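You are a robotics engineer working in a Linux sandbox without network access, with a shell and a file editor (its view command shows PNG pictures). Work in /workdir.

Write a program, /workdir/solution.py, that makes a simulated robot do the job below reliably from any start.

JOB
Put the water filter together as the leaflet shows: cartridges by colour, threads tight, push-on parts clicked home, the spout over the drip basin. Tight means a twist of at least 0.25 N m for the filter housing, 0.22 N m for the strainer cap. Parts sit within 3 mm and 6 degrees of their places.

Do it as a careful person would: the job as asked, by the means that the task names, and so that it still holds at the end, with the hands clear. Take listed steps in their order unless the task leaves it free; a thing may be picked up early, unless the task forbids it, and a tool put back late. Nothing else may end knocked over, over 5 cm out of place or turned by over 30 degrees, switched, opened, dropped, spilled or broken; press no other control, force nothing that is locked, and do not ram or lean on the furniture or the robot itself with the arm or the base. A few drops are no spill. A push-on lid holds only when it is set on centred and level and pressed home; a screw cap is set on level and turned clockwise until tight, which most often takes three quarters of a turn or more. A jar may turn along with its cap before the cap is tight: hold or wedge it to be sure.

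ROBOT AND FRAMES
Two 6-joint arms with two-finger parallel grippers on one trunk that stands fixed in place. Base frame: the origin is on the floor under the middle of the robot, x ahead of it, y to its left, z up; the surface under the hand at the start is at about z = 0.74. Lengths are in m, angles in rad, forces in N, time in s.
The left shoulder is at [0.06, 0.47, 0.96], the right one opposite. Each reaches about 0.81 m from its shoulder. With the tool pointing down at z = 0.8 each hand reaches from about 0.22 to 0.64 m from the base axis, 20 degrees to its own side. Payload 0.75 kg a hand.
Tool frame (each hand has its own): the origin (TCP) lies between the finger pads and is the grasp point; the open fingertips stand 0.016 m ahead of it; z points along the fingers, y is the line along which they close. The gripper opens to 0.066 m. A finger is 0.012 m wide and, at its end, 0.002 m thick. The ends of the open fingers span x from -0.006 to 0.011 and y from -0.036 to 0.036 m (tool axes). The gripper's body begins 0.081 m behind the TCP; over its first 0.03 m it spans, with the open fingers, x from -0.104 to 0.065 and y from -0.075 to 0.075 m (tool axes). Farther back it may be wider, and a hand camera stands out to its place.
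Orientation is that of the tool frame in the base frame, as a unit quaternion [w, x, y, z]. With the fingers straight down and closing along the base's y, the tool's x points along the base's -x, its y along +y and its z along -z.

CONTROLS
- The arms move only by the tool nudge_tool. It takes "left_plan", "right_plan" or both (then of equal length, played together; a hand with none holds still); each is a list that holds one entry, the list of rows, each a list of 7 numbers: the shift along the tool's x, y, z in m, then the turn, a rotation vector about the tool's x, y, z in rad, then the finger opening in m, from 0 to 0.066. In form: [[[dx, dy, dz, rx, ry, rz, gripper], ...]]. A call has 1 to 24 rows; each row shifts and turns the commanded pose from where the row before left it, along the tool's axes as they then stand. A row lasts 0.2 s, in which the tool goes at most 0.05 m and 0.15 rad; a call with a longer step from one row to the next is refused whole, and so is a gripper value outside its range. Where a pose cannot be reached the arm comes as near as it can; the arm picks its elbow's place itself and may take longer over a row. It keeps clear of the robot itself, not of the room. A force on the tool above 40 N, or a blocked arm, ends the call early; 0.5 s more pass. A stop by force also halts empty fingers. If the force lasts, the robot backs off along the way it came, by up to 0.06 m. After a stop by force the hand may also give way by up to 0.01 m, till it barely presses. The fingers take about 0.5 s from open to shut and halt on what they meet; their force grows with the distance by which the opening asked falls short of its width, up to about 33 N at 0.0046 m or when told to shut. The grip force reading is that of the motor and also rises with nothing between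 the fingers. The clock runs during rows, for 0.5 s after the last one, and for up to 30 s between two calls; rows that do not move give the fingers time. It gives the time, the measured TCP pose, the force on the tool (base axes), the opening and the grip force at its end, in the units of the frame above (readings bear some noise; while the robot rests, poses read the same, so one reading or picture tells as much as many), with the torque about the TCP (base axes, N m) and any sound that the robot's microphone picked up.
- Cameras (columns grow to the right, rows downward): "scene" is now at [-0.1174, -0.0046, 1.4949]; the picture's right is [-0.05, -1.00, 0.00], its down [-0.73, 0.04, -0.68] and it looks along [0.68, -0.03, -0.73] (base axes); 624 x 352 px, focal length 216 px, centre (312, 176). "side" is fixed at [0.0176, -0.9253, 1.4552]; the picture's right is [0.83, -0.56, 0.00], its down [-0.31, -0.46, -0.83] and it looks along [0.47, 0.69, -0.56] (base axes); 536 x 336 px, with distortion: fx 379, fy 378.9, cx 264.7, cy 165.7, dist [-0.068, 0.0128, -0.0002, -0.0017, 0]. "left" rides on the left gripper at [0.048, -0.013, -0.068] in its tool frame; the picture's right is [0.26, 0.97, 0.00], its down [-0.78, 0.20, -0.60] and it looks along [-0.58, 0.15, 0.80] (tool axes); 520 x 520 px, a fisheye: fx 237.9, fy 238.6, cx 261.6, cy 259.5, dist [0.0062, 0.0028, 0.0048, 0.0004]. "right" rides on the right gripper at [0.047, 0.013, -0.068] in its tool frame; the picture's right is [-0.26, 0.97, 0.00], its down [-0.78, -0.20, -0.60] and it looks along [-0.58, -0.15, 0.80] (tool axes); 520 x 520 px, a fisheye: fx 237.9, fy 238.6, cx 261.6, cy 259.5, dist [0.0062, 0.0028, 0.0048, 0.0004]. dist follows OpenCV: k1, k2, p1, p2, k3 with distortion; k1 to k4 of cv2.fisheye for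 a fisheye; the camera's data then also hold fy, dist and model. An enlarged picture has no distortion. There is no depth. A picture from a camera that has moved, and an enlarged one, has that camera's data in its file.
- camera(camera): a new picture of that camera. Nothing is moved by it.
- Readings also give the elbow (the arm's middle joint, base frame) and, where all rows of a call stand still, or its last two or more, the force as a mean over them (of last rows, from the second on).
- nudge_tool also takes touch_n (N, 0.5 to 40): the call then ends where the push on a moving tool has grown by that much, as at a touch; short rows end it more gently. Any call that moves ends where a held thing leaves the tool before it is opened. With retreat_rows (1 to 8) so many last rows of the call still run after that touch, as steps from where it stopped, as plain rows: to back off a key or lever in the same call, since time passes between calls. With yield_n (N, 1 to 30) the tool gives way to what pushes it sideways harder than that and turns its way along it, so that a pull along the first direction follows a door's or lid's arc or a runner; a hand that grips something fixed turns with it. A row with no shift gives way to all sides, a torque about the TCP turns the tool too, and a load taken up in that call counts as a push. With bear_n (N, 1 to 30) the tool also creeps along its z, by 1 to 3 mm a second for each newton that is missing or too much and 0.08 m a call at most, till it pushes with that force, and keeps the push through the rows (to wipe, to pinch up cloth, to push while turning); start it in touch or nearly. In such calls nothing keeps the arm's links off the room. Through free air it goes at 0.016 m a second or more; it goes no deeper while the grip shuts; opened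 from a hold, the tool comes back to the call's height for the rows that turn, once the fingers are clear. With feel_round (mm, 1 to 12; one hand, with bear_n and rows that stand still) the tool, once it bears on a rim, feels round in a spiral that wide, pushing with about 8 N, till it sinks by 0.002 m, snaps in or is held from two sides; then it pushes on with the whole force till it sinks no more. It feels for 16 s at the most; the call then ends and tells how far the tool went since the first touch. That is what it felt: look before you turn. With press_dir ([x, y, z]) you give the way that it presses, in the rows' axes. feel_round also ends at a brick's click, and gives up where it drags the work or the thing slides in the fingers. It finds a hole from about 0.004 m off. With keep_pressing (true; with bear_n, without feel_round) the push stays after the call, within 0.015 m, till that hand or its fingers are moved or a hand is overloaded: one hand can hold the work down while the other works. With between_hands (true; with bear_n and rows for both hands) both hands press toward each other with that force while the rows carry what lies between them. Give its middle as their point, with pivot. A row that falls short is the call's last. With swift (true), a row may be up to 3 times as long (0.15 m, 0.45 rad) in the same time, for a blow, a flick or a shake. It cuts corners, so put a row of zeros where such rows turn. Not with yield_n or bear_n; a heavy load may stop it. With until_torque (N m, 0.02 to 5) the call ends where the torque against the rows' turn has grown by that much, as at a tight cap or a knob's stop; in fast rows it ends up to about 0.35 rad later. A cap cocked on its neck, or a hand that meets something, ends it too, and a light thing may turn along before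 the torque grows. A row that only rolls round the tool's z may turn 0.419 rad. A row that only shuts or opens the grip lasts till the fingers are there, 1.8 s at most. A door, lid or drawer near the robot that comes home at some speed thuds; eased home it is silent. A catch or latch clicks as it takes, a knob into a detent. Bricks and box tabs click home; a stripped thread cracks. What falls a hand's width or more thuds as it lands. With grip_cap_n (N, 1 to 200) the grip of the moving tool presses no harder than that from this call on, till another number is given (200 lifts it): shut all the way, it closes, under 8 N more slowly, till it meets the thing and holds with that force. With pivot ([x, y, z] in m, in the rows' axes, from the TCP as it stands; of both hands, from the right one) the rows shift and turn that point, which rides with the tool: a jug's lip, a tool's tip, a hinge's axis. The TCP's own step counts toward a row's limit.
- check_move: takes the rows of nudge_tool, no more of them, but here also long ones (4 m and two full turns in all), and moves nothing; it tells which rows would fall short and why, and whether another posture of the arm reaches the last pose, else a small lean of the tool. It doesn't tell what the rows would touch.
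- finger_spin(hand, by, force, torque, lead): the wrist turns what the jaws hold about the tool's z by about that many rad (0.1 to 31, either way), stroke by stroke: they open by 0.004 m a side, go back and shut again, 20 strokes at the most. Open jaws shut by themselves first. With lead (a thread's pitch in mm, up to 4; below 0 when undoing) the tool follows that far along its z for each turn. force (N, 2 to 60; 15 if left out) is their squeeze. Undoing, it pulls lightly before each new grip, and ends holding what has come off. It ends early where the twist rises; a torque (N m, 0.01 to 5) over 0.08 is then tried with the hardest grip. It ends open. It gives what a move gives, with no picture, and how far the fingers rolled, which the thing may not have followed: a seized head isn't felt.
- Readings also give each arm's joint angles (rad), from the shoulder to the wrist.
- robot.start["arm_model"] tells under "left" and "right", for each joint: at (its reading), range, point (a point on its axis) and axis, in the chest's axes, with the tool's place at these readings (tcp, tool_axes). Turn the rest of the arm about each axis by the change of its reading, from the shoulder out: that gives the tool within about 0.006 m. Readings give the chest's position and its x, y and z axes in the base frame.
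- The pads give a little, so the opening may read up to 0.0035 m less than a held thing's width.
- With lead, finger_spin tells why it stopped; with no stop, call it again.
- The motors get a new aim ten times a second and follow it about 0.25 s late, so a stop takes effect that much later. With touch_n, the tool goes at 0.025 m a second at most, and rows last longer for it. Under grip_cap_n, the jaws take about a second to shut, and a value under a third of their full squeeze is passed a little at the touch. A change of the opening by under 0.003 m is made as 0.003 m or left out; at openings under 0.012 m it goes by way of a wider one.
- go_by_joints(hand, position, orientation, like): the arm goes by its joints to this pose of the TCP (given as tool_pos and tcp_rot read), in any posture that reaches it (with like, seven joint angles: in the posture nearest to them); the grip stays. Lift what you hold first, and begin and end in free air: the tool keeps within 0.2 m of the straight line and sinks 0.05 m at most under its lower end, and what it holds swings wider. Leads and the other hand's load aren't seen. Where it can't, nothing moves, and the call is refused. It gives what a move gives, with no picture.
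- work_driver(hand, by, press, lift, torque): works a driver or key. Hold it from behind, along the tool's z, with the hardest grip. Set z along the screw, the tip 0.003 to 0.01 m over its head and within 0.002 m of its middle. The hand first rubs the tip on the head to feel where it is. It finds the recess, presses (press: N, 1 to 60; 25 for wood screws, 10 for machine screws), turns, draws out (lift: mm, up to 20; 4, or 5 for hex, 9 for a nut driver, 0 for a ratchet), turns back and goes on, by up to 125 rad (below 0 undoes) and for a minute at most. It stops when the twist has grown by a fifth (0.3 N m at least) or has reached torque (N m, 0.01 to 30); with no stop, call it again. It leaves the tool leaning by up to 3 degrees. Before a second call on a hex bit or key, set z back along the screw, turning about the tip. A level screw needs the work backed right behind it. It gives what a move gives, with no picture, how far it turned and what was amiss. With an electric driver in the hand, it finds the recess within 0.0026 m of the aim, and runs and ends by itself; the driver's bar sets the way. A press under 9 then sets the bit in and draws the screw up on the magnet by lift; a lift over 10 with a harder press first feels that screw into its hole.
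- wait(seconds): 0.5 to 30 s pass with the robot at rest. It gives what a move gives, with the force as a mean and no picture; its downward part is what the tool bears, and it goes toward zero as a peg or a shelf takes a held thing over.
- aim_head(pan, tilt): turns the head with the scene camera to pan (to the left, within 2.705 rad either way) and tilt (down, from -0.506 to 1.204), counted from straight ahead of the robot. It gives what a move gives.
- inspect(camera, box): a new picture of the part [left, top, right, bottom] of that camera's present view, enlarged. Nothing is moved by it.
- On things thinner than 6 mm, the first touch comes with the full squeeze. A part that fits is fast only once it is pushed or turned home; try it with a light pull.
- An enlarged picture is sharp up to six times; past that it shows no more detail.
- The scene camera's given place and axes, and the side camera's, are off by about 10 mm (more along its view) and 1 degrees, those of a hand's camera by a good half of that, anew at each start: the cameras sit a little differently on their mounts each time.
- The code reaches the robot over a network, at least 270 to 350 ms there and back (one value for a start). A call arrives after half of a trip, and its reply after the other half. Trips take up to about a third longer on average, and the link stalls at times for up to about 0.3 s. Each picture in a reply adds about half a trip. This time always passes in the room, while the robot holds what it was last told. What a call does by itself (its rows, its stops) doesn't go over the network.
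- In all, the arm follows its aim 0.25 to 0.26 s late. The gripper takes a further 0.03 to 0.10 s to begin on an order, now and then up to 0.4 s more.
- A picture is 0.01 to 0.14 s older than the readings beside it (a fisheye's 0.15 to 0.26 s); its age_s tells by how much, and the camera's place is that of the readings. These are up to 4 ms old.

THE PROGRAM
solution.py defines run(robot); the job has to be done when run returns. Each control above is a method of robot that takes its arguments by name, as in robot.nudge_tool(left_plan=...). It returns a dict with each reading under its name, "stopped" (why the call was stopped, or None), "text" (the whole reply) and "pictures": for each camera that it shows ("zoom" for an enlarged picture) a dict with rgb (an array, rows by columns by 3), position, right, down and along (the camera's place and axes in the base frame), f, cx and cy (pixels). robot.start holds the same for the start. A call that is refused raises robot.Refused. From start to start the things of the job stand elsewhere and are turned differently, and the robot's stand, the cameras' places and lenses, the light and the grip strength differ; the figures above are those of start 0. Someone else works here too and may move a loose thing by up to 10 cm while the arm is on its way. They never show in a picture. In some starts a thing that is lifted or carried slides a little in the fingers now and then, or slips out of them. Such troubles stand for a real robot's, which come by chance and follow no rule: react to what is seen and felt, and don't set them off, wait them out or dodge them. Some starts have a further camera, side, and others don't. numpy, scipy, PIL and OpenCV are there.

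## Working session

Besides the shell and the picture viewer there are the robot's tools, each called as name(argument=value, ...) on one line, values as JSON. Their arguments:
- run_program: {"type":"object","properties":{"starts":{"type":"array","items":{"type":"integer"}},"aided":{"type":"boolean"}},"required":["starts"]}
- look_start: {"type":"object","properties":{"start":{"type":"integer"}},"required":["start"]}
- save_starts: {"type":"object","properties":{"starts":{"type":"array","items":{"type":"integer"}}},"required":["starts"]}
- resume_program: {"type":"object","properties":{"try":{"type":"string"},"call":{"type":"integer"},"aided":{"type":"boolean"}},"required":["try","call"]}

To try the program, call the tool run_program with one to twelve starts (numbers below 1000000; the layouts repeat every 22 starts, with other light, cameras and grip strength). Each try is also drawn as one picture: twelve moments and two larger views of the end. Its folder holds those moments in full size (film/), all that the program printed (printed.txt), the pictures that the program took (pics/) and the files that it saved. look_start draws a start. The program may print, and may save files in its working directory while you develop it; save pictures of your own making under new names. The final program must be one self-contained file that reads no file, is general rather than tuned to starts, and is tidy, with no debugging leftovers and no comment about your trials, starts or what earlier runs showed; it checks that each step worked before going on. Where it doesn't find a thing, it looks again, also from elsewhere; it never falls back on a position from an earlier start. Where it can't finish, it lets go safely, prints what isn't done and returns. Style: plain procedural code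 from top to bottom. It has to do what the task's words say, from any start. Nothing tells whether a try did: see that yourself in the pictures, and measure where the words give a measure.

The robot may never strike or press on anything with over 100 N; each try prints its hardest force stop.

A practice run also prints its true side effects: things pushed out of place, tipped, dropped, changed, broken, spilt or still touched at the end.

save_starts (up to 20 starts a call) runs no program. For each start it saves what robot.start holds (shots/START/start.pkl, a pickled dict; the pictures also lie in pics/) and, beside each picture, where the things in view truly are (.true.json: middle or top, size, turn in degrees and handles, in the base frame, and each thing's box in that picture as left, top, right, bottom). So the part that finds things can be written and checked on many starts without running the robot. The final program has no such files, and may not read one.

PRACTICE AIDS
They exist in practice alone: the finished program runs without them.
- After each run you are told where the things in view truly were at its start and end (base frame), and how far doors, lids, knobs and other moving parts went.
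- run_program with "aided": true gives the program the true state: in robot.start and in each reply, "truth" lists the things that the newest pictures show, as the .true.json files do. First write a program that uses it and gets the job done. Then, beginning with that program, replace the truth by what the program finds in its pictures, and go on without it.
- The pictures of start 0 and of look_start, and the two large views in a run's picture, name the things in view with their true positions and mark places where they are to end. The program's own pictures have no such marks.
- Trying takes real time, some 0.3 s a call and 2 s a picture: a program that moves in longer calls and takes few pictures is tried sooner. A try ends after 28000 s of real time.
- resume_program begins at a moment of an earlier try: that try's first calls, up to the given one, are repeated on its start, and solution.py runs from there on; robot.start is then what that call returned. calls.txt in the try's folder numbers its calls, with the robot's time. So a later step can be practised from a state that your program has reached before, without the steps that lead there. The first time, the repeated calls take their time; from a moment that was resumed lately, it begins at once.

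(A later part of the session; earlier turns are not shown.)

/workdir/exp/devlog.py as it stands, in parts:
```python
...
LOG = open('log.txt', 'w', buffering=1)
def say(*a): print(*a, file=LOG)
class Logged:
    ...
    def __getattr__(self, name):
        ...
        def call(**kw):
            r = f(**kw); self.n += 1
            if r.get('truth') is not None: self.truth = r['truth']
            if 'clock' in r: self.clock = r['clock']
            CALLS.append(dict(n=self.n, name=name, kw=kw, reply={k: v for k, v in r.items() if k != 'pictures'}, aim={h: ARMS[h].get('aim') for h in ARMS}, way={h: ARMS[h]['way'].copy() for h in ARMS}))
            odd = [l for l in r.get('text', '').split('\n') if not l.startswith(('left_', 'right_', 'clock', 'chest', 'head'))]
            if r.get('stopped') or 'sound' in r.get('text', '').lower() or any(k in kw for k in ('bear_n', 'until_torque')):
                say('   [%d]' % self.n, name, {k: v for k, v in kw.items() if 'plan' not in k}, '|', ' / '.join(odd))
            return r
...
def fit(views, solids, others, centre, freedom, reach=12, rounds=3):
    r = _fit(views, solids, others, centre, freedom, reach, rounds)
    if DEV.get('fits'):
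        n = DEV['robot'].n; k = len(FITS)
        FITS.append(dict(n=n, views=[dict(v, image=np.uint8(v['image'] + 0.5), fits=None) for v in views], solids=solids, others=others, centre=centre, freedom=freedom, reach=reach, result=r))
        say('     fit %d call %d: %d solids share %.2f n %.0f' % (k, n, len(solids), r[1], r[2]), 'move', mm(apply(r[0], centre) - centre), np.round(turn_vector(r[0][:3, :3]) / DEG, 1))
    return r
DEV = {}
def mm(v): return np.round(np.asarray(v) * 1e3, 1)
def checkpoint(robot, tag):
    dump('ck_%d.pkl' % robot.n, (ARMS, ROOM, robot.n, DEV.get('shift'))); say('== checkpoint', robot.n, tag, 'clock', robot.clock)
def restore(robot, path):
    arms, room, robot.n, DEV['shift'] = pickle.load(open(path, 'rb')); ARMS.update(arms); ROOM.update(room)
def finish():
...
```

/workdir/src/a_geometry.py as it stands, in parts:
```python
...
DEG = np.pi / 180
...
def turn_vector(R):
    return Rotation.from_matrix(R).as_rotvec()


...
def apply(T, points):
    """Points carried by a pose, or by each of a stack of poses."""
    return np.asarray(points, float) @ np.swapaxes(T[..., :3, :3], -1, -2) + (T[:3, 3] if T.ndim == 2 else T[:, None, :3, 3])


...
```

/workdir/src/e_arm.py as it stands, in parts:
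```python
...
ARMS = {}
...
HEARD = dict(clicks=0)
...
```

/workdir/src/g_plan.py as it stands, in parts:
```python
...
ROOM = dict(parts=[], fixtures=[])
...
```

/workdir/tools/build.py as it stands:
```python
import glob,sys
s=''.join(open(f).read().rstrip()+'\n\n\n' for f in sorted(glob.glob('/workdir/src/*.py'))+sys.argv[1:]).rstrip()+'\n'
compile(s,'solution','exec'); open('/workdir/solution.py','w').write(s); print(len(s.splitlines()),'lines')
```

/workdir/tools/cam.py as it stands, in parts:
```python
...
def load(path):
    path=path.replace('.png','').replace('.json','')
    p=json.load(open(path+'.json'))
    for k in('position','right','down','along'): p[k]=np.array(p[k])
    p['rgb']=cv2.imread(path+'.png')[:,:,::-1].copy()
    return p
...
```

```bash
cd /workdir && cat src/f_find.py src/g_plan.py src/h_survey.py
```

```text
# ---------------------------------------------------------------- finding things by their colours

CLASSES = [name for name in COLOURS if name not in ("unknown", "chrome")]


def colour_space(rgb):
    logs = np.log(np.float32(rgb) + 6)
    return np.stack([logs.mean(-1), logs[..., 0] - logs[..., 1], logs[..., 1] - logs[..., 2]], -1)


def classify(view):
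    """Adds to a view how well each pixel fits each class of colour. The table gives the white balance."""
    image = cv2.GaussianBlur(view["image"], (0, 0), 0.8)
    pixels = image[view["usable"] > 0][::7]
    tones = colour_space(pixels)
    brown = pixels[(abs(tones[:, 1] - 0.33) < 0.2) & (abs(tones[:, 2] - 0.33) < 0.2)]
    if len(brown) > 0.08 * len(pixels):
        gain = COLOURS["table"] / np.median(brown, 0)
    else:
        gain = COLOURS["white"] / np.percentile(pixels, 80, 0)
    tones = colour_space(image * gain)
    fits = []
    for name in CLASSES:
        off = tones - colour_space(COLOURS[name])
        fits.append(np.exp(-0.5 * (off[..., 0] / np.where(off[..., 0] > 0, 0.25, 0.4)) ** 2
                           - 0.5 * (off[..., 1] ** 2 + off[..., 2] ** 2) / (0.11 + 0.12 * np.ptp(COLOURS[name]) / 130) ** 2))
    fits = np.stack(fits, -1)
    view["fits"] = np.float32(fits / (fits.max(-1, keepdims=True) + 0.01))
    view["open"] = view["usable"].copy()
    return view


def template(solids, eye, size=26):
    """Points on the visible faces of solids and just beside them: place, class, sign and weight."""
    centre = np.mean([s["T"][:3, 3] for s in solids], 0)
    R = turn_onto(UP, unit(centre - eye))
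    corners = (outline(solids, eye)[0] - eye) @ R
    low, high = (corners[:, :2] / corners[:, 2:]).min(0), (corners[:, :2] / corners[:, 2:]).max(0)
    pitch = np.sqrt(np.prod(high - low)) / size
    grid = np.stack(np.meshgrid(*[np.arange(a - 2 * pitch, b + 2.5 * pitch, pitch) for a, b in zip(low, high)], [1.0]), -1)[:, :, 0]
    rays = unit(grid.reshape(-1, 3)) @ R.T
    depth, index, _ = cast(solids, eye, rays)
    away, (rows, columns) = distance_transform_edt((index < 0).reshape(grid.shape[:2]), return_indices=True)
    away, nearest = away.ravel(), (rows * grid.shape[1] + columns).ravel()
    kinds = np.array([CLASSES.index(s["colour"]) if s["colour"] in CLASSES else -1 for s in solids])[index[nearest]]
    keep = (kinds >= 0) & ((away == 0) | (abs(away - 2) < 0.5))
    kinds, inside = kinds[keep], away[keep] == 0
    weight = np.where(inside, np.bincount(kinds, inside)[kinds].clip(1) ** -0.5, 1.0)
    weight = np.where(inside, 0.65 * weight / weight[inside].sum(), 0.35 / max((~inside).sum(), 1))
    return eye + rays[keep] * depth[nearest][keep, None], kinds, inside, weight


def agreement(view, pattern, shifts):
    """How well a template fits a view, from 0 to 1, at each of some shifts. What is hidden counts as undecided."""
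    points, kinds, inside, weight = pattern
    pixels = np.rint(project(view, points + shifts[:, None])).astype(int)
    columns, rows = pixels[..., 0].clip(0, view["open"].shape[1] - 1), pixels[..., 1].clip(0, view["open"].shape[0] - 1)
    fits = view["fits"][rows, columns, kinds]
    return np.where(view["open"][rows, columns] > 0, np.where(inside, fits, 1 - fits), np.where(inside, 0.35, 0.7)) @ weight / weight.sum()


def search(view, solids, poses, spread, step):
    """The best fit of solids among these poses, each shifted over the table by up to spread: score and pose."""
    ticks = np.linspace(-spread, spread, 2 * int(spread / step) + 1)
    shifts = np.stack(np.meshgrid(ticks, ticks, [0.0]), -1).reshape(-1, 3)
    best = (0.0, poses[0])
    for T in poses:
        pattern = template(moved(T, solids), view["T"][:3, 3])
        few = np.random.default_rng(0).choice(len(pattern[3]), 24, p=pattern[3] / pattern[3].sum())
        likely = shifts[np.argsort(-agreement(view, [column[few] for column in pattern[:3]] + [np.ones(24)], shifts))[:20]]
        scores = agreement(view, pattern, likely)
        if scores.max() > best[0]:
            best = (scores.max(), shifted(T, likely[scores.argmax()]))
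    return best


# ---------------------------------------------------------------- planning: postures, grips and ways

ROOM = dict(parts=[], fixtures=[])
BACK_OFF, LIFT, REGRIP_COST = 0.055, 0.04, 6


def leaning(azimuth, lean):
    """The tool's axes when it points down and, by lean, outwards along azimuth."""
    return rot_z(azimuth) @ rot_y(-lean) @ DOWNWARD


def rest_angles(hand):
    return solve_chain(hand, pose([0.27, -0.62 * SIDE[hand], 1.1], leaning(-35 * DEG * SIDE[hand], 0)))


def strain(angles):
    """How awkward postures are; infinite where the arm cannot take them."""
    _, raised, elbow, forearm, wrist, roll = np.moveaxis(angles, -1, 0)
    fine = (raised < 1.17) & (elbow > 0.5) & (elbow < 2.95) & (abs(forearm) < 2.7) & (wrist > 0.22) & (wrist < 2.1) & (abs(roll) < 2.93)
    cost = (np.maximum(1 - elbow, 0) / 0.35) ** 2 + (np.maximum(0.55 - wrist, 0) / 0.22) ** 2 + (forearm / 1.8) ** 2 + (roll / 2.8) ** 4
    return np.where(fine, cost, np.inf)


def within_reach(hand, T):
    """Angles for pose T, drawn in towards the shoulder and stood more upright as far as it takes."""
    inward = unit((shoulder(hand) - T[:3, 3]) * [1, 1, 0])
    tried = [(shift + 0.12 * share, pose(T[:3, 3] + shift * inward, turn(share * turn_vector(turn_onto(T[:3, 2], -UP))) @ T[:3, :3]))
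             for shift in np.arange(-0.06, 0.4, 0.01) for share in (0, 0.25, 0.5, 1)]
    angles = angles_for(hand, np.array([T for _, T in tried]))
    return angles[np.argmin(np.array([abs(change) for change, _ in tried]) + 0.01 * strain(angles))]


def shape_of(part):
    return moved(part["T"], SHAPES[part["kind"]])


def surroundings(*left_out):
    """The solids of everything on the table, but for some parts and what the hands hold."""
    held = [arm["holds"] for arm in ARMS.values()]
    parts = [part for part in ROOM["parts"] if part["T"] is not None and not any(part is other for other in [*left_out, *held])]
    return TRUNK + moved(ROOM["base"], BASE) + ROOM["fixtures"] + [solid for part in parts for solid in shape_of(part)]


def clearance(tools, balls, solids, floor=TABLE_TOP):
    """For each of a stack of poses, how far the balls that ride with it stay from the solids and the table."""
    points = apply(tools, balls[:, :3])
    flat = points.reshape(-1, 3)
    gap = flat[:, 2] - floor
    for s in solids:
        near = np.flatnonzero(np.sum((flat - s["T"][:3, 3]) ** 2, 1) < (bulk(s) + 0.075) ** 2)
        gap[near] = np.minimum(gap[near], distance_to([s], flat[near]))
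    return (gap.reshape(points.shape[:2]) - balls[:, 3]).min(1)


def part_balls(kind, T=np.eye(4)):
    """Points on a part's surface, as balls of no size."""
    points = outline(moved(T, SHAPES[kind]), np.array([1.0, 0.3, 0.2]))[0]
    _, first = np.unique(np.rint(points / 0.011), axis=0, return_index=True)
    return np.column_stack([points[first], np.zeros(len(first))])


def opening_for(width):
    return min(width + 0.018, WIDE_OPEN)


@functools.cache
def grips(kind):
    """All ways to grip a part: the tool's poses in the part's frame, the widths, and which are fit for mounting."""
    found = []
    for middle, closing, width, depth, for_mounting in grip_lines(kind):
        across = UP if abs(closing[2]) < 0.5 else np.eye(3)[0]
        for sign in (1, -1)[:1 + (len(spins(kind)) == 1)]:
            axes = np.stack([np.cross(sign * closing, -across), sign * closing, -across], 1)
            tools = pose(middle, axes @ rot_y(np.arange(-180, 180, 7.5) * DEG)) @ pose([-FINGER_X, 0, -depth])
            balls = hand_balls(opening_for(width))
            room = np.min([clearance(tools @ pose([0, 0, -back]), balls, SHAPES[kind], -1) for back in (0, 0.015, 0.03)], 0)
            found += [(T, width, for_mounting) for T in tools[room > 0.003]]
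    return [np.array(column) for column in zip(*found)]


def tool_costs(hand, tools, width, solids, rise, margin=0.002):
    """What it costs to have the tool at each of these poses, to lift it by rise and to back it off with open fingers."""
    cost = np.full(len(tools), np.inf)
    some = (tools[:, 2, 2] < -0.1) & (abs(tools[:, 2, 1]) < 0.87)
    cost[some] = sum(share * strain(angles_for(hand, T)) for share, T in
                     ((1, tools[some]), (0.3, tools[some] @ pose([0, 0, -BACK_OFF])), (0.5, shifted(tools[some], rise * UP))))
    some = np.isfinite(cost)
    if some.any():
        at, balls = tools[some], hand_balls(opening_for(width))
        tips = clearance(at, balls[:8], solids)
        body = np.min([clearance(at, balls[8:], solids), clearance(shifted(at, rise / 2 * UP), balls, solids)]
                      + [clearance(at @ pose([0, 0, -back]), balls, solids) for back in (BACK_OFF / 2, BACK_OFF)], 0)
        cost[some] += ((np.arccos(-at[:, 2, 2]) / (45 * DEG)) ** 3 + 6 * at[:, 2, 1] ** 2 + 2 * np.maximum(at[:, 2, 0], 0) ** 0.5
                       + np.where((tips > margin - 0.0055) & (body > margin), (np.maximum(0.016 - body, 0) / 0.008) ** 2, np.inf))
    return cost


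def grip_costs(hand, kind, T, solids, wanted, rise=LIFT):
    """What each of the wanted grips costs with the part at T, at its best spin; and the tool's pose for it."""
    tools, widths, _ = grips(kind)
    tools = T @ pose(R=rot_z(spins(kind))) @ tools[:, None]
    cost = np.full(tools.shape[:2], np.inf)
    for width in np.unique(widths[wanted]):
        some = wanted & (widths == width)
        cost[some] = tool_costs(hand, tools[some].reshape(-1, 4, 4), width, solids, rise).reshape(some.sum(), -1)
    return cost.min(1), tools[np.arange(len(cost)), cost.argmin(1)]


def seat_of(part):
    return ROOM["base"] @ part["seat"]


def seatings(part):
    """The poses in which a part may be put on, each with its cost: spout and elbow can be swivelled once they are on."""
    yaws = dict(spout=(0, 30, 60, 90), elbow=(0, -45, 45, 90)).get(part["kind"], (0,))
    return [(seat_of(part) @ pose(R=rot_z(yaw * DEG)), (2.5 + abs(yaw) / 45) * (yaw != 0)) for yaw in yaws]


def headroom(part):
    """How high over its seat a part is brought in."""
    return HEADROOM.get(part["kind"], part["sink"] + 0.012)


def lift_for(part):
    """How far a part is lifted when it is taken: right off its seat if it is on there."""
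    on_seat = "seat" in part and np.linalg.norm((part["T"] - seat_of(part))[:2, 3]) < 0.02
    return max(headroom(part), LIFT) if on_seat else LIFT


def upright(T):
    return T[2, 2] > 0.9


def resting_places(part, solids):
    """Free places where a part can be set down between two grips, upright or lying as it does now."""
    kind = part["kind"]
    ways = [rot_z(yaw * DEG) for yaw in range(0, 360 // len(spins(kind)), 30)]
    wanted = [8 if len(ways) == 1 else 3] * len(ways)
    if not upright(part["T"]):
        ways += [rot_z(yaw * DEG) @ part["T"][:3, :3] for yaw in range(0, 360, 45)]
        wanted += [1] * 8
    places = []
    for R, count in zip(ways, wanted):
        low = part_balls(kind, pose(R=R))[:, 2].min()
        spots = pose(np.array([(x, y, TABLE_TOP - low) for x in np.arange(0.24, 0.6, 0.03) for y in np.arange(-0.42, 0.43, 0.03)]), R)
        free = clearance(spots, part_balls(kind), solids, -1)
        worth = np.minimum(free, 0.06) - 0.1 * np.hypot(spots[:, 0, 3] - 0.36, spots[:, 1, 3])
        chosen = []
        for k in np.argsort(-worth):
            if free[k] > 0.02 and len(chosen) < count and all(np.linalg.norm(spots[k, :3, 3] - T[:3, 3]) > 0.07 for T in chosen):
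                chosen.append(spots[k])
        places += chosen
    return places


def plan_grip(part):
    """The next move of a part: the hand, the tool's pose, the grip's width and where to set it down (None: on its seat)."""
    kind, solids = part["kind"], surroundings(part)
    _, widths, for_mounting = grips(kind)
    here, tools = [np.array(column) for column in zip(*[grip_costs(hand, kind, part["T"], solids, widths > 0, lift_for(part)) for hand in SIDE])]
    onward = np.min([[grip_costs(hand, kind, T, solids, for_mounting, headroom(part))[0] + extra for hand in SIDE]
                     for T, extra in seatings(part)], 0)
    via, places = np.full(onward.shape, -1), []
    if (here + onward).min() > REGRIP_COST + 1 and kind != "spout":
        places = resting_places(part, solids)
        useful = np.isfinite(here).any(0) | np.isfinite(onward).any(0) | for_mounting
        there = np.array([[grip_costs(hand, kind, T, solids, useful)[0] for hand in SIDE] for T in places])
        for _ in range(2 if places else 0):
            through = there + (there + onward).min((1, 2), keepdims=True) + REGRIP_COST
            via = np.where(through.min(0) < onward, through.argmin(0), via)
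            onward = np.minimum(onward, through.min(0))
    best = np.unravel_index(np.argmin(here + onward), here.shape)
    if np.isinf(here[best] + onward[best]):
        return None
    return list(SIDE)[best[0]], tools[best], widths[best[1]], places[via[best]] if via[best] >= 0 else None


def way_clearance(hand, path, solids):
    """How far the hand, what it holds and the forearm stay from everything along a path of angles."""
    arm = ARMS[hand]
    balls = hand_balls(max(arm["gap"], arm["opening"]))
    if arm["holds"] is not None:
        balls = np.vstack([balls, part_balls(arm["holds"]["kind"], arm["grip"])])
    joints = chain(hand, path)[1] + arm["faults"][12:15]
    forearm = pose(joints[:, 3], np.eye(3)), pose((joints[:, 3] + joints[:, 2]) / 2, np.eye(3))
    return np.min([clearance(true_pose(hand, path), balls, solids)]
                  + [clearance(T, np.array([[0, 0, 0, 0.045]]), solids) for T in forearm], 0)


def plan_way(hand, goal):
    """Joint angles to pass on the way to the angles goal: straight there if that is clear, else over the top."""
    start, solids = ARMS[hand]["angles"], surroundings()
    ends = true_pose(hand, np.array([start, goal]))
    ways = [[start, goal]]
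    for height in (0.86, 0.92, 0.98, 1.05, 1.12):
        for inward in (0, 0.1):
            over = [within_reach(hand, shifted(T, max(height - T[2, 3], 0) * UP + inward * unit((shoulder(hand) - T[:3, 3]) * [1, 1, 0])))
                    for T in ends]
            ways += [[start, over[0], goal], [start, over[1], goal], [start, *over, goal]]
    at_ends = np.minimum(way_clearance(hand, np.array([start, goal]), solids), 0.03)
    best = (-np.inf, None)
    for way in ways:
        path = np.vstack([np.linspace(a, b, int(abs(b - a).max() / 0.06) + 8) for a, b in zip(way, way[1:])])
        places = true_pose(hand, path)[:, :3, 3]
        wanted = np.min([np.minimum(end + 0.3 * np.linalg.norm(places - T[:3, 3], axis=1), 0.03) for end, T in zip(at_ends, ends)], 0)
        short = (way_clearance(hand, path, solids) - wanted).min()
        if short > -0.002:
            return way
        best = max(best, (short, way), key=lambda option: option[0])
    return best[1]


def travel(robot, hand, angles):
    """Takes the hand to these angles, clear of everything; the other arm makes way first."""
    for other in ARMS:
        if other != hand and abs(ARMS[other]["angles"] - rest_angles(other)).max() > 0.1:
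            park(robot, other)
    way = plan_way(hand, angles)
    pace = 1.0 if ARMS[hand]["holds"] is None else 0.8
    return follow(robot, hand, np.vstack([joint_line(hand, a, b, pace) for a, b in zip(way, way[1:]) if abs(b - a).max() > 1e-4]))


def park(robot, hand):
    way = plan_way(hand, rest_angles(hand))
    follow(robot, hand, np.vstack([joint_line(hand, a, b) for a, b in zip(way, way[1:])]), rest=0)
    settle_aim(robot, hand, rest_angles(hand))
# ---------------------------------------------------------------- getting to know the room and the arms

BASE_MIDDLE = np.array([-0.035, -0.04, 0])


def scene_view(picture):
    view = make_view(picture)
    view["T"] = ROOM["scene_error"] @ view["T"]
    return view


def scene_closely(robot, point, focal=900):
    """An enlarged picture from the head's camera round a point."""
    lens = ROOM["scene_lens"]
    size = np.array(lens["usable"].shape[::-1])
    half = size * lens["f"][0] / focal / 2
    middle = np.clip(project(lens, point), half, size - half)
    return scene_view(robot.inspect(camera="scene", box=np.append(middle - half, middle + half).tolist())["pictures"]["zoom"])


def find_base(robot):
    """Finds the base and, since it stands level on the table, sets the head's camera right by it."""
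    robot.aim_head(pan=0, tilt=0.87)
    ROOM["scene_error"] = np.eye(4)
    lens = ROOM["scene_lens"] = classify(scene_view(robot.camera(camera="scene")["pictures"]["scene"]))
    guesses = [search(lens, BASE, [pose([x, y, PLATE_TOP], rot_z(yaw * DEG)) for yaw in range(-20, 21, 5)], 0.08, 0.008)
               for x in (0.45, 0.6) for y in (-0.15, 0, 0.15)]
    for _, T in sorted(guesses, key=lambda guess: -guess[0]):
        view = scene_closely(robot, apply(T, BASE_MIDDLE), 1000)
        motion, share, _, _ = fit([view], moved(T, BASE), TABLE, apply(T, BASE_MIDDLE), free_motions(0.012, 0.025), 32, 4)
        if share > 0.5:
            seen, eye = motion @ T, view["T"][:3, 3]
            ray = turn_onto(seen[:3, 2], UP) @ (seen[:3, 3] - eye)
            ROOM["base"] = pose(eye + ray * (PLATE_TOP - eye[2]) / ray[2], levelled(seen)[:3, :3])
            ROOM["scene_error"] = ROOM["base"] @ inv(seen)
            lens["T"] = ROOM["scene_error"] @ lens["T"]
            return True
    return False


def hide_dark(view):
    """Leaves the broad dark patches of a picture, which are the robot's own, out of use."""
    dark = cv2.morphologyEx(np.uint8(view["image"].max(2) < 55), cv2.MORPH_OPEN, np.ones((19, 19), np.uint8))
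    return dict(view, usable=view["usable"] * (1 - cv2.dilate(dark, np.ones((13, 13), np.uint8))))


def learn_mount(hand, views):
    """Finds how the camera sits on the hand from where it shows the fingertips."""
    arm = ARMS[hand]
    merged = dict(views[0], T=arm["told_mount"], image=np.mean([view["image"] for view in views], 0))
    backdrop = [box(3, 3, 0.3, 0.4, "white")]
    guesses = [pose(0.005 * merged["T"][:3, :3] @ shift) for shift in itertools.product((-2, -1, 0, 1, 2), (-2, -1, 0, 1, 2), (-1, 1))]
    fits = [(fit([merged], moved(T, fingertips(arm["gap"])), backdrop, np.zeros(3), 0.006 * np.eye(6)[:3], 20), T) for T in guesses]
    (motion, share, _, _), T = max(fits, key=lambda result: result[0][1])
    arm["mount"] = inv(motion @ T) @ arm["told_mount"]
    return share


def sight_base(hand, view, doubt):
    """Finds the base in a picture from a hand and keeps the camera's place by it, to learn the arm's faults from."""
    arm = ARMS[hand]
    camera = true_pose(hand, view["angles"]) @ mount(hand)
    view = dict(view, T=camera)
    others = TABLE + moved(true_pose(hand, view["angles"]), fingers(arm["gap"]))
    freedom = free_motions(0.002 + 0.2 * doubt, doubt)
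    ticks = [0] if doubt < 0.03 else [-0.06, 0, 0.06]
    guesses = [turned_about(camera[:3, 3], turn(camera[:3, :3] @ [a, b, 0])) for a in ticks for b in ticks]
    fits = [(fit([view], moved(T @ ROOM["base"], BASE), others, camera[:3, 3], freedom, 24, 4), T) for T in guesses]
    (motion, share, count, information), T = max(fits, key=lambda result: result[0][1] * result[0][2] ** 0.5)
    if share < 0.55 or count < 120:
        return False
    spread = freedom.T @ np.linalg.inv(information + 0.01 * np.eye(6)) @ freedom * 4 + free_motions(0.001, 0.0035) ** 2
    arm["sightings"].append((view["angles"], inv(motion @ T) @ camera, np.linalg.inv(np.linalg.cholesky(spread))))
    learn_faults(hand)
    return True


def learn_arm(robot, hand):
    """Looks at the base from several postures, to learn how the hand and its camera really stand."""
    middle, views = apply(ROOM["base"], BASE_MIDDLE), []
    for swing, lean, roll in ((0, 5, 0), (-35, 20, 0), (-25, 42, 20), (0, 38, 0), (25, 42, -20), (35, 20, 0), (0, 15, 45), (0, 15, -45)):
        azimuth = heading(middle - shoulder(hand)) + swing * DEG
        place = middle + rot_z(azimuth) @ [-0.075 - 0.0008 * lean, 0, 0.18]
        angles = within_reach(hand, pose(place, leaning(azimuth, lean * DEG) @ rot_z(roll * DEG)))
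        follow(robot, hand, joint_line(hand, ARMS[hand]["angles"], angles), rest=2)
        views.append(look(robot, hand))
    if learn_mount(hand, views) < 0.4:
        return False
    for _ in range(2):
        views = [view for view in views if not sight_base(hand, hide_dark(view), 0.05 if len(ARMS[hand]["sightings"]) < 2 else 0.015)]
    return len(ARMS[hand]["sightings"]) >= 4
```

```bash
cd /workdir && cat src/i_handling.py src/j_mounting.py
```

```text
# ---------------------------------------------------------------- seeing what the hand works on


def hidden_by(hand, view, *left_out):
    """All that a hand's picture shows besides some parts: the table, the other things and the fingers."""
    return TABLE + surroundings(*left_out) + moved(view["tool"], fingers(ARMS[hand]["gap"]))


def fit_part(views, kind, T, others, spread, reach):
    motion, share, count, _ = fit(views, moved(T, SHAPES[kind]), others, T[:3, 3], np.diag(spread), reach)
    return motion @ T, share * min(count / 30, 1)


def both_views(robot, hand, kind, T):
    """A wide and an enlarged picture of a part at T."""
    points = apply(T, part_balls(kind)[:, :3])
    return [look(robot, hand), look_closely(robot, hand, points[points[:, 2] < points[:, 2].min() + 0.09])]


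def locate(robot, hand, part):
    """Finds exactly where a part rests, from where the hand is. False if it is not about where it was."""
    kind = part["kind"]
    tilt = 0.05 if kind == "spout" or not part.get("level", True) else 0.01
    views = both_views(robot, hand, kind, part["T"])
    others = hidden_by(hand, views[0], part)
    T, share = fit_part(views[:1], kind, part["T"], others, [0.006, 0.006, 0.002, tilt, tilt, 0.12], 24)
    T, share = fit_part(views, kind, T, others, [0.002, 0.002, 0.001, tilt, tilt, 0.05], 12)
    if share > 0.35:
        part["T"] = T
    return share > 0.35


def see_grip(hand, views):
    """Finds how the held part lies in the fingers: about as it was taken unless the pictures show that it has slid."""
    arm = ARMS[hand]
    at = views[0]["tool"]
    solids, others = moved(at @ arm["grip"], SHAPES[arm["holds"]["kind"]]), hidden_by(hand, views[0])
    in_tool = np.kron(np.eye(2), at[:3, :3].T)
    fits = [fit(views, solids, others, apply(at, [FINGER_X, 0, 0.008]), np.diag(spread) @ in_tool, reach) for spread, reach in
            (([0.001, 0.0005, 0.001, 0.003, 0.01, 0.008], 10), ([0.004, 0.0007, 0.004, 0.03, 0.12, 0.05], 32))]
    motion, share, _, _ = fits[int(fits[1][1] > 1.1 * fits[0][1] + 0.02)]
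    if share > 0.3:
        arm["grip"] = inv(at) @ motion @ at @ arm["grip"]
    return share > 0.3


def see_base(hand, views):
    """The small motion that takes the base to where this hand sees it from where it is."""
    arm = ARMS[hand]
    at = views[0]["tool"]
    basin = [solid for part in ROOM["parts"] if part["done"] and part["kind"] == "basin" for solid in shape_of(part)]
    others = [solid for part in ROOM["parts"] if part["T"] is not None and not (part["done"] and part["kind"] == "basin")
              for solid in moved(held_pose(hand) if part is arm["holds"] else part["T"], SHAPES[part["kind"]])]
    others += TABLE + moved(at, fingers(arm["gap"]))
    motion, share, _, _ = fit(views, moved(ROOM["base"], BASE) + basin, others, at[:3, 3], free_motions(0.002, 0.006), 16)
    return motion if share > 0.4 else np.eye(4)


# ---------------------------------------------------------------- taking parts and setting them down

SQUEEZE, RING_SQUEEZE = dict(ring=8, gauze=12), 2
STEP_DOWN, EXACT = 0.002, (0.0003, 0.001, 0.8 * DEG)


def held_pose(hand):
    return tool(hand) @ ARMS[hand]["grip"]


def foot_of(kind):
    return part_balls(kind)[:, 2].min() * UP


def above_table(at):
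    """The tool's pose, raised if its fingertips would touch the table."""
    corners = apply(at, [(FINGER_X + x, y, FINGER_END) for x in (-0.006, 0.006) for y in (-0.03, 0.03)])
    return shifted(at, max(TABLE_TOP + 0.0003 - corners[:, 2].min(), 0) * UP)


def approach(robot, hand, at, width):
    """Brings the open fingers from their backed-off pose round a part."""
    ARMS[hand]["opening"] = opening_for(width)
    slide(robot, hand, at @ pose([0, 0, -0.03]))
    slide(robot, hand, at, 0.008)
    trim(robot, hand, at, np.array([0, 0, 0.01]))


def back_off(robot, hand):
    slide(robot, hand, tool(hand) @ pose([0, 0, -BACK_OFF]))
    if ARMS[hand]["unsure"]:
        settle_aim(robot, hand, ARMS[hand]["angles"].copy())


def still_held(hand):
    """Whether the fingers stand as far apart as the part is wide. A part that is gone counts as lost."""
    arm = ARMS[hand]
    if arm["gap"] < (0.004 if arm["holds"]["kind"] == "ring" else max(0.4 * arm["width"], 0.004)):
        arm["holds"].update(T=None, last=held_pose(hand))
        arm.update(holds=None, opening=WIDE_OPEN)
    return arm["holds"] is not None


def take(robot, hand, part, at, width):
    """Grips a part with the tool at a pose, corrected by a look from near by, and lifts it."""
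    arm = ARMS[hand]
    grip = inv(at) @ part["T"]
    arm["opening"] = WIDE_OPEN
    travel(robot, hand, angles_for(hand, at @ pose([0, 0, -BACK_OFF])))
    if not locate(robot, hand, part):
        part.update(T=None, last=part["T"])
        return False
    at = above_table(part["T"] @ inv(grip))
    approach(robot, hand, at, width)
    set_opening(robot, hand, 0, grip_cap_n=SQUEEZE.get(part["kind"], 200))
    missed = difference(inv(tool(hand)) @ at, np.eye(4)) * [1, 0, 1, 0, 1, 0]
    arm.update(holds=part, grip=twist(missed, np.zeros(3)) @ inv(at) @ part["T"], width=width)
    slide(robot, hand, shifted(tool(hand), lift_for(part) * UP), 0.008)
    return still_held(hand)


def let_go(robot, hand):
    """Opens the fingers and backs off the way they came."""
    arm = ARMS[hand]
    arm["holds"]["T"] = held_pose(hand)
    set_opening(robot, hand, opening_for(arm["width"]), grip_cap_n=200)
    arm["holds"] = None
    back_off(robot, hand)


def best_pose(hand, places, rise):
    """Of some places, each with a cost, the pose for the held part that suits the arm best; None if none will do."""
    arm = ARMS[hand]
    poses = np.concatenate([T @ pose(R=rot_z(spins(arm["holds"]["kind"]))) for T, _ in places])
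    cost = tool_costs(hand, poses @ inv(arm["grip"]), arm["width"], surroundings(), rise)
    cost = cost + np.repeat([extra for _, extra in places], len(poses) // len(places))
    return poses[cost.argmin()] if np.isfinite(cost.min()) else None


def carry(robot, hand, places, rise):
    """Carries the held part to over the best of some places. Returns its pose there, None if that can't be done."""
    T = best_pose(hand, places, rise)
    if T is not None:
        travel(robot, hand, angles_for(hand, shifted(T, rise * UP) @ inv(ARMS[hand]["grip"])))
    return T if still_held(hand) else None


def height_over(hand, T):
    return (held_pose(hand) - T)[2, 3]


def lower(robot, hand, T, sink):
    """Lowers the held part towards T till it is stopped, gently and keeping it over T. Returns how high it stays.

    It goes in short steps while it may meet the rim of its seat, which is sink above T.
    """
    arm = ARMS[hand]
    foot = apply(arm["grip"], foot_of(arm["holds"]["kind"]))
    asked = height = height_over(hand, T)
    for _ in range(30):
        inside = 0.004 < height < sink - 0.005 and height - asked < 0.002
        step = height - 0.002 if inside else STEP_DOWN
        asked = (height if height > sink + 0.004 else asked) - step
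        correct(robot, hand, shifted(T, (height - step) * UP) @ inv(arm["grip"]), foot, EXACT)
        height = height_over(hand, T)
        if height - asked > 0.0035 or height < -0.003:
            break
    return height


def ease(robot, hand):
    """Takes the push off what the hand has set down, so that the hand doesn't spring when it lets go."""
    arm = ARMS[hand]
    send(robot, hand, [arm["angles"] - lag(hand, arm["angles"], 0.5 * arm["way"]) - arm["bias"]] * 2)


def put_down(robot, hand, places):
    """Sets the held part down on the table, at the best of some places."""
    arm = ARMS[hand]
    part = arm["holds"]
    for _ in range(2):
        T = carry(robot, hand, [(place, 0) for place in places], LIFT)
        if T is None or part["kind"] == "ring":
            break
        before = arm["grip"]
        see_grip(hand, [look(robot, hand)])
        if np.linalg.norm(difference(arm["grip"], before)[3:]) < 5 * DEG:
            break
    if arm["holds"] is None:
        return
    if T is None:
        T = shifted(held_pose(hand), (TABLE_TOP - apply(held_pose(hand), part_balls(part["kind"])[:, :3])[:, 2].min()) * UP)
    slide(robot, hand, shifted(T, 0.006 * UP) @ inv(arm["grip"]), 0.008)
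    lower(robot, hand, T, 0)
    ease(robot, hand)
    let_go(robot, hand)
    part.update(T=shifted(T, (part["T"] - T)[:3, 3] * [1, 1, 0]), level=True)
# ---------------------------------------------------------------- putting a held part on its seat

PRESS_FORCES, TIGHT_TWIST = (20, 28, 33), 0.4
TRIAL_OFFSETS = [(0, 0), (0, 0), (0.0012, 0), (-0.0012, 0), (0, 0.0012), (0, -0.0012)]


def line_up(robot, hand, seat, height):
    """Holds the part this far over its seat, going by pictures that show both.

    Returns the seat as the hand sees it, or None if the part is gone or has slid so that it can't be put on.
    """
    arm = ARMS[hand]
    part = arm["holds"]
    for _ in range(3):
        views = both_views(robot, hand, part["kind"], held_pose(hand))
        see_grip(hand, views)
        seen = see_base(hand, views) @ seat
        goal = seen @ inv(arm["grip"])
        if not still_held(hand) or np.isinf(tool_costs(hand, goal[None], arm["width"], surroundings(), height, -0.003)[0]):
            return None
        error = difference(shifted(seen, height * UP), held_pose(hand))
        if np.linalg.norm(error[:3]) < 0.003 and np.linalg.norm(error[3:]) < 2.5 * DEG:
            break
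        slide(robot, hand, shifted(goal, height * UP), 0.006)
    return seen


def put_on(robot, hand, seat):
    """Brings the held part down on its seat; where it meets the rim it is raised and tried again. False if it has to be regripped."""
    arm = ARMS[hand]
    part = arm["holds"]
    hover = part["sink"] + 0.012
    if part["kind"] in HEADROOM:
        if part["kind"] == "ring":
            set_opening(robot, hand, 0, grip_cap_n=RING_SQUEEZE)
        seen = line_up(robot, hand, seat, headroom(part))
        if seen is None:
            return False
        slide(robot, hand, shifted(seen, hover * UP) @ inv(arm["grip"]), 0.006)
    for attempt, offset in enumerate(TRIAL_OFFSETS):
        seen = line_up(robot, hand, seat, hover)
        if seen is None:
            return False
        height = lower(robot, hand, shifted(seen, [*offset, 0]), part["sink"])
        if height < max(0.55 * part["sink"], 0.0025) or attempt == len(TRIAL_OFFSETS) - 1:
            break
        slide(robot, hand, shifted(tool(hand), (hover - height) * UP), 0.004)
    ease(robot, hand)
    let_go(robot, hand)
    return True


def seated(robot, hand, part):
    """Looks whether a part that was let go rests on its seat, however it is turned about its axis, and notes where it is."""
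    kind, released = part["kind"], part["T"]
    part["T"] = pose(seat_of(part)[:3, 3], levelled(released)[:3, :3])
    views = both_views(robot, hand, kind, part["T"])
    motion = see_base(hand, views)
    views = [dict(view, T=inv(motion) @ view["T"], tool=inv(motion) @ view["tool"]) for view in views]
    others = hidden_by(hand, views[0], part)
    home, share = fit_part(views, kind, part["T"], others, [0.0007, 0.0007, 0.001, 0.003, 0.003, 0.1], 12)
    loose, other = max([fit_part(views, kind, T, others, [0.004, 0.004, 0.004, 0.12, 0.12, 0.1], 32) for T in (part["T"], released)],
                       key=lambda result: result[1])
    off = difference(loose, part["T"])
    astray = np.hypot(*off[:2]) > 0.003 or off[2] > max(0.5 * part["sink"], 0.0015) or np.hypot(*off[3:5]) > 3 * DEG
    if share > 0.3 and not (astray and other > 1.15 * share + 0.02):
        part.update(T=home, level=True)
        return True
    part.update(T=loose if other > 0.4 else None, last=loose, level=False)
    return False


# ---------------------------------------------------------------- turning and pressing parts home


def widest_swing(part, angle):
    """The hand, the grip's width and the tool's poses for the longest swing, of up to angle, about a seated part's axis."""
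    tools, widths, for_mounting = grips(part["kind"])
    solids, best = surroundings(part), (0, None)
    round_part = len(spins(part["kind"])) > 4
    steps = int(abs(angle) / (8 * DEG)) + 1
    turns = np.arange(steps + 1 + 45 * round_part) * angle / steps
    for hand, width in itertools.product(SIDE, np.unique(widths[for_mounting])):
        swings = levelled(part["T"]) @ pose(R=rot_z(turns)) @ tools[for_mounting & (widths == width)][:, None]
        cost = tool_costs(hand, swings.reshape(-1, 4, 4), width, solids, 0.01).reshape(swings.shape[:2])
        fine = (np.maximum(cost[:, 1:], cost[:, :-1]) < 8) & (abs(np.diff(angles_for(hand, swings), axis=1)).max(2) < 0.45)
        for first in range(len(turns) - steps):
            lengths = np.cumprod(fine[:, first:first + steps], 1).sum(1)
            for k in np.flatnonzero(lengths):
                worth = lengths[k] / (1 + 0.1 * cost[k, first:first + lengths[k] + 1].mean())
                if worth > best[0]:
                    best = (worth, (hand, width, swings[k, first:first + lengths[k] + 1]))
    return best[1]


def reach_for(robot, hand, part, tools):
    """Goes to where the first of these tool poses is backed off, and returns them as they lie by a look at the base."""
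    ARMS[hand]["opening"] = WIDE_OPEN
    travel(robot, hand, angles_for(hand, tools[0] @ pose([0, 0, -BACK_OFF])))
    return see_base(hand, [look(robot, hand)]) @ tools


def screw_tight(robot, part):
    """Turns a seated part clockwise, stroke by stroke, till two strokes in a row end against the twist."""
    part["T"] = pose(seat_of(part)[:3, 3])
    plan = widest_swing(part, -144 * DEG)
    if plan is None:
        return False
    hand, width, swing = plan
    swing = reach_for(robot, hand, part, swing)
    approach(robot, hand, swing[0], width)
    turned, stops = 0, 0
    while turned < 5 * 360 * DEG and stops < 2:
        now = shifted(swing, -min(turned / (2 * np.pi) * PITCH[part["kind"]], 0.007) * UP)
        set_opening(robot, hand, 0, grip_cap_n=200)
        if ARMS[hand]["gap"] < width - 0.008:
            break
        reply = follow(robot, hand, angles_for(hand, shifted(now[1:], -0.002 * UP)), rest=0, free=False, until_torque=TIGHT_TWIST)
        reached = np.argmin([np.linalg.norm(difference(T, tool(hand))[3:]) for T in now])
        turned += max(reached, 1) * 8 * DEG
        stops = stops + 1 if "torque" in str(reply["stopped"]) else 0
        ARMS[hand]["opening"] = opening_for(width)
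        send(robot, hand, [ARMS[hand]["angles"] - lag(hand, ARMS[hand]["angles"], 0)] * 2)
        if stops < 2:
            follow(robot, hand, angles_for(hand, now[reached::-1]))
    ARMS[hand]["opening"] = opening_for(width)
    back_off(robot, hand)
    return stops == 2


def turn_left(part):
    """How far a seated part still has to turn about its axis."""
    return wrap(heading(seat_of(part)[:3, 0]) - heading(part["T"][:3, 0]))


def swivel(robot, part):
    """Turns a seated spout or elbow till it points the way that the leaflet shows."""
    for _ in range(5):
        if abs(turn_left(part)) < 2.5 * DEG:
            break
        plan = widest_swing(part, turn_left(part))
        if plan is None:
            break
        hand, width, swing = plan
        grip = inv(swing[0]) @ part["T"]
        swing = reach_for(robot, hand, part, swing)
        approach(robot, hand, swing[0], width)
        set_opening(robot, hand, 0, grip_cap_n=200)
        ARMS[hand].update(holds=part, grip=grip, width=width)
        follow(robot, hand, angles_for(hand, swing[1:]), rest=2, free=False)
        ease(robot, hand)
        let_go(robot, hand)
        if not seated(robot, hand, part):
            return False
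    return abs(turn_left(part)) < 5 * DEG


def pressing_pose(part):
    """The hand, the tool's pose and its point with which a part is best pressed: on its top, or the spout on its collar."""
    top = 0.0315 if part["kind"] == "spout" else part_balls(part["kind"])[:, 2].max()
    azimuth, lean = np.reshape(np.meshgrid(np.arange(-90, 91, 7.5) * DEG, np.arange(0, 61, 7.5) * DEG), (2, -1))
    points = np.array([FINGER_X, 0, FINGER_END]) + np.minimum(lean / (12 * DEG), 1)[:, None] * [0.0055, 0, 0]
    tools = pose(apply(part["T"], top * UP), leaning(azimuth, lean)) @ pose(-points)
    width = 0.01 if part["kind"] == "spout" else -0.012
    solids = surroundings(part) + shape_of(part)[3:] * (part["kind"] == "spout")
    cost = np.array([tool_costs(hand, tools, width, solids, 0.01) + 4 * angles_for(hand, tools)[:, 3] ** 2 for hand in SIDE])
    side, k = np.unravel_index(np.nanargmin(cost), cost.shape)
    return (list(SIDE)[side], tools[k], points[k]) if np.isfinite(cost[side, k]) else None


def press_home(robot, part, clicks):
    """Presses a seated part, harder each time, till more than this many clicks have been heard."""
    plan = pressing_pose(part)
    if plan is None or HEARD["clicks"] > clicks:
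        return HEARD["clicks"] > clicks
    hand, at, point = plan
    at = reach_for(robot, hand, part, at[None])[0]
    if part["kind"] == "spout":
        approach(robot, hand, shifted(at, 0.003 * UP), 0.01)
        set_opening(robot, hand, 0, grip_cap_n=200)
    else:
        ARMS[hand]["opening"] = 0
        slide(robot, hand, shifted(at, 0.012 * UP))
        trim(robot, hand, shifted(at, 0.004 * UP), point, (0.0015, 0.002, 3 * DEG))
        correct(robot, hand, shifted(at, -0.004 * UP), point, EXACT)
    for force in PRESS_FORCES:
        push(robot, hand, point, force)
        if HEARD["clicks"] > clicks:
            break
    if part["kind"] == "spout":
        set_opening(robot, hand, opening_for(0.01))
    else:
        slide(robot, hand, shifted(tool(hand), 0.012 * UP), 0.006)
    back_off(robot, hand)
    return HEARD["clicks"] > clicks


# ---------------------------------------------------------------- one part, from the table to its place


def bring(robot, part):
    """Takes a part, regrips it on the table where that is needed, and puts it on its seat. Returns the hand that did."""
    for _ in range(10):
        if part["T"] is None and not find_again(robot, part):
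            return None
        plan = plan_grip(part)
        if plan is None:
            return None
        hand, at, width, place = plan
        if not take(robot, hand, part, at, width):
            continue
        if place is None:
            seat = carry(robot, hand, seatings(part), headroom(part))
            if seat is not None and put_on(robot, hand, seat):
                return hand
        if ARMS[hand]["holds"] is not None:
            if place is None:
                slide(robot, hand, shifted(tool(hand), max(headroom(part) - height_over(hand, seat_of(part)), 0) * UP), 0.008)
            put_down(robot, hand, resting_places(part, surroundings()) if place is None else [place])
    return None


def mount_part(robot, part):
    """Does one step of the leaflet and checks it, beginning again where it has not worked."""
    for _ in range(4):
        clicks = HEARD["clicks"]
        hand = bring(robot, part)
        if hand is None:
            return False
        if not seated(robot, hand, part) or (len(spins(part["kind"])) == 1 and not swivel(robot, part)):
            continue
        if part["kind"] in PITCH and not screw_tight(robot, part):
            continue
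        if part["kind"] not in CLICKED or press_home(robot, part, clicks):
            return True
    return False
```

```bash
cd /workdir && python3 - <<'E'
s=open('exp/devlog.py').read()
a=s.index("            odd = [l for l"); b=s.index("            return r\n        return call")
s=s[:a]+'''            if r.get('stopped') or r.get('heard') or 'out of reach' in r.get('text', ''):
                say('   [%d]' % self.n, name, 'stopped=%s' % str(r.get('stopped'))[:110] if r.get('stopped') else '', 'heard=%s' % r.get('heard') if r.get('heard') else '', 'OUT OF REACH' if 'out of reach' in r.get('text', '') else '')
'''+s[b:]
s=s.replace("(ARMS, ROOM, robot.n, DEV.get('shift')))","(ARMS, ROOM, robot.n, DEV.get('shift'), HEARD))")
s=s.replace("arms, room, robot.n, DEV['shift'] = pickle.load(open(path, 'rb')); ARMS.update(arms); ROOM.update(room)","arms, room, robot.n, DEV['shift'], heard = pickle.load(open(path, 'rb')); ARMS.update(arms); ROOM.update(room); HEARD.update(heard)")
s=s.replace("        say('     fit %d call %d: %d solids share %.2f n %.0f' % (k, n, len(solids), r[1], r[2]), 'move', mm(apply(r[0], centre) - centre), np.round(turn_vector(r[0][:3, :3]) / DEG, 1))","        print('fit %d call %d: %d solids share %.2f n %.0f' % (k, n, len(solids), r[1], r[2]), 'move', mm(apply(r[0], centre) - centre), np.round(turn_vector(r[0][:3, :3]) / DEG, 1), file=FITLOG)")
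s=s.replace("def say(*a)","FITLOG = open('fitlog.txt', 'w', buffering=1)\ndef say(*a)")
s=s.replace("; say('== checkpoint', robot.n, tag, 'clock', robot.clock)","")
open('exp/devlog.py','w').write(s)
E
python3 tools/build.py exp/devlog.py exp/trace.py exp/e6.py; cat tools/lg.sh; df -h /workdir | tail -1; du -sh runs
```

```text
1786 lines
#!/bin/bash
# lg.sh run start : compact log
grep -v "^     fit\|checkpoint" runs/$1_start$2/log.txt | sed -e "s/[a-z]* joints allow a turn about the tool's z of: \[[^]]*\]//" -e "s/, 'press_dir': \[[^]]*\]//" -e 's/  */ /g' | grep -v "until_torque': 0.4} | *$" | cut -c1-${3:-200}
/dev/vda        252G  5.1G   77G   7% /
3.5G	runs
```

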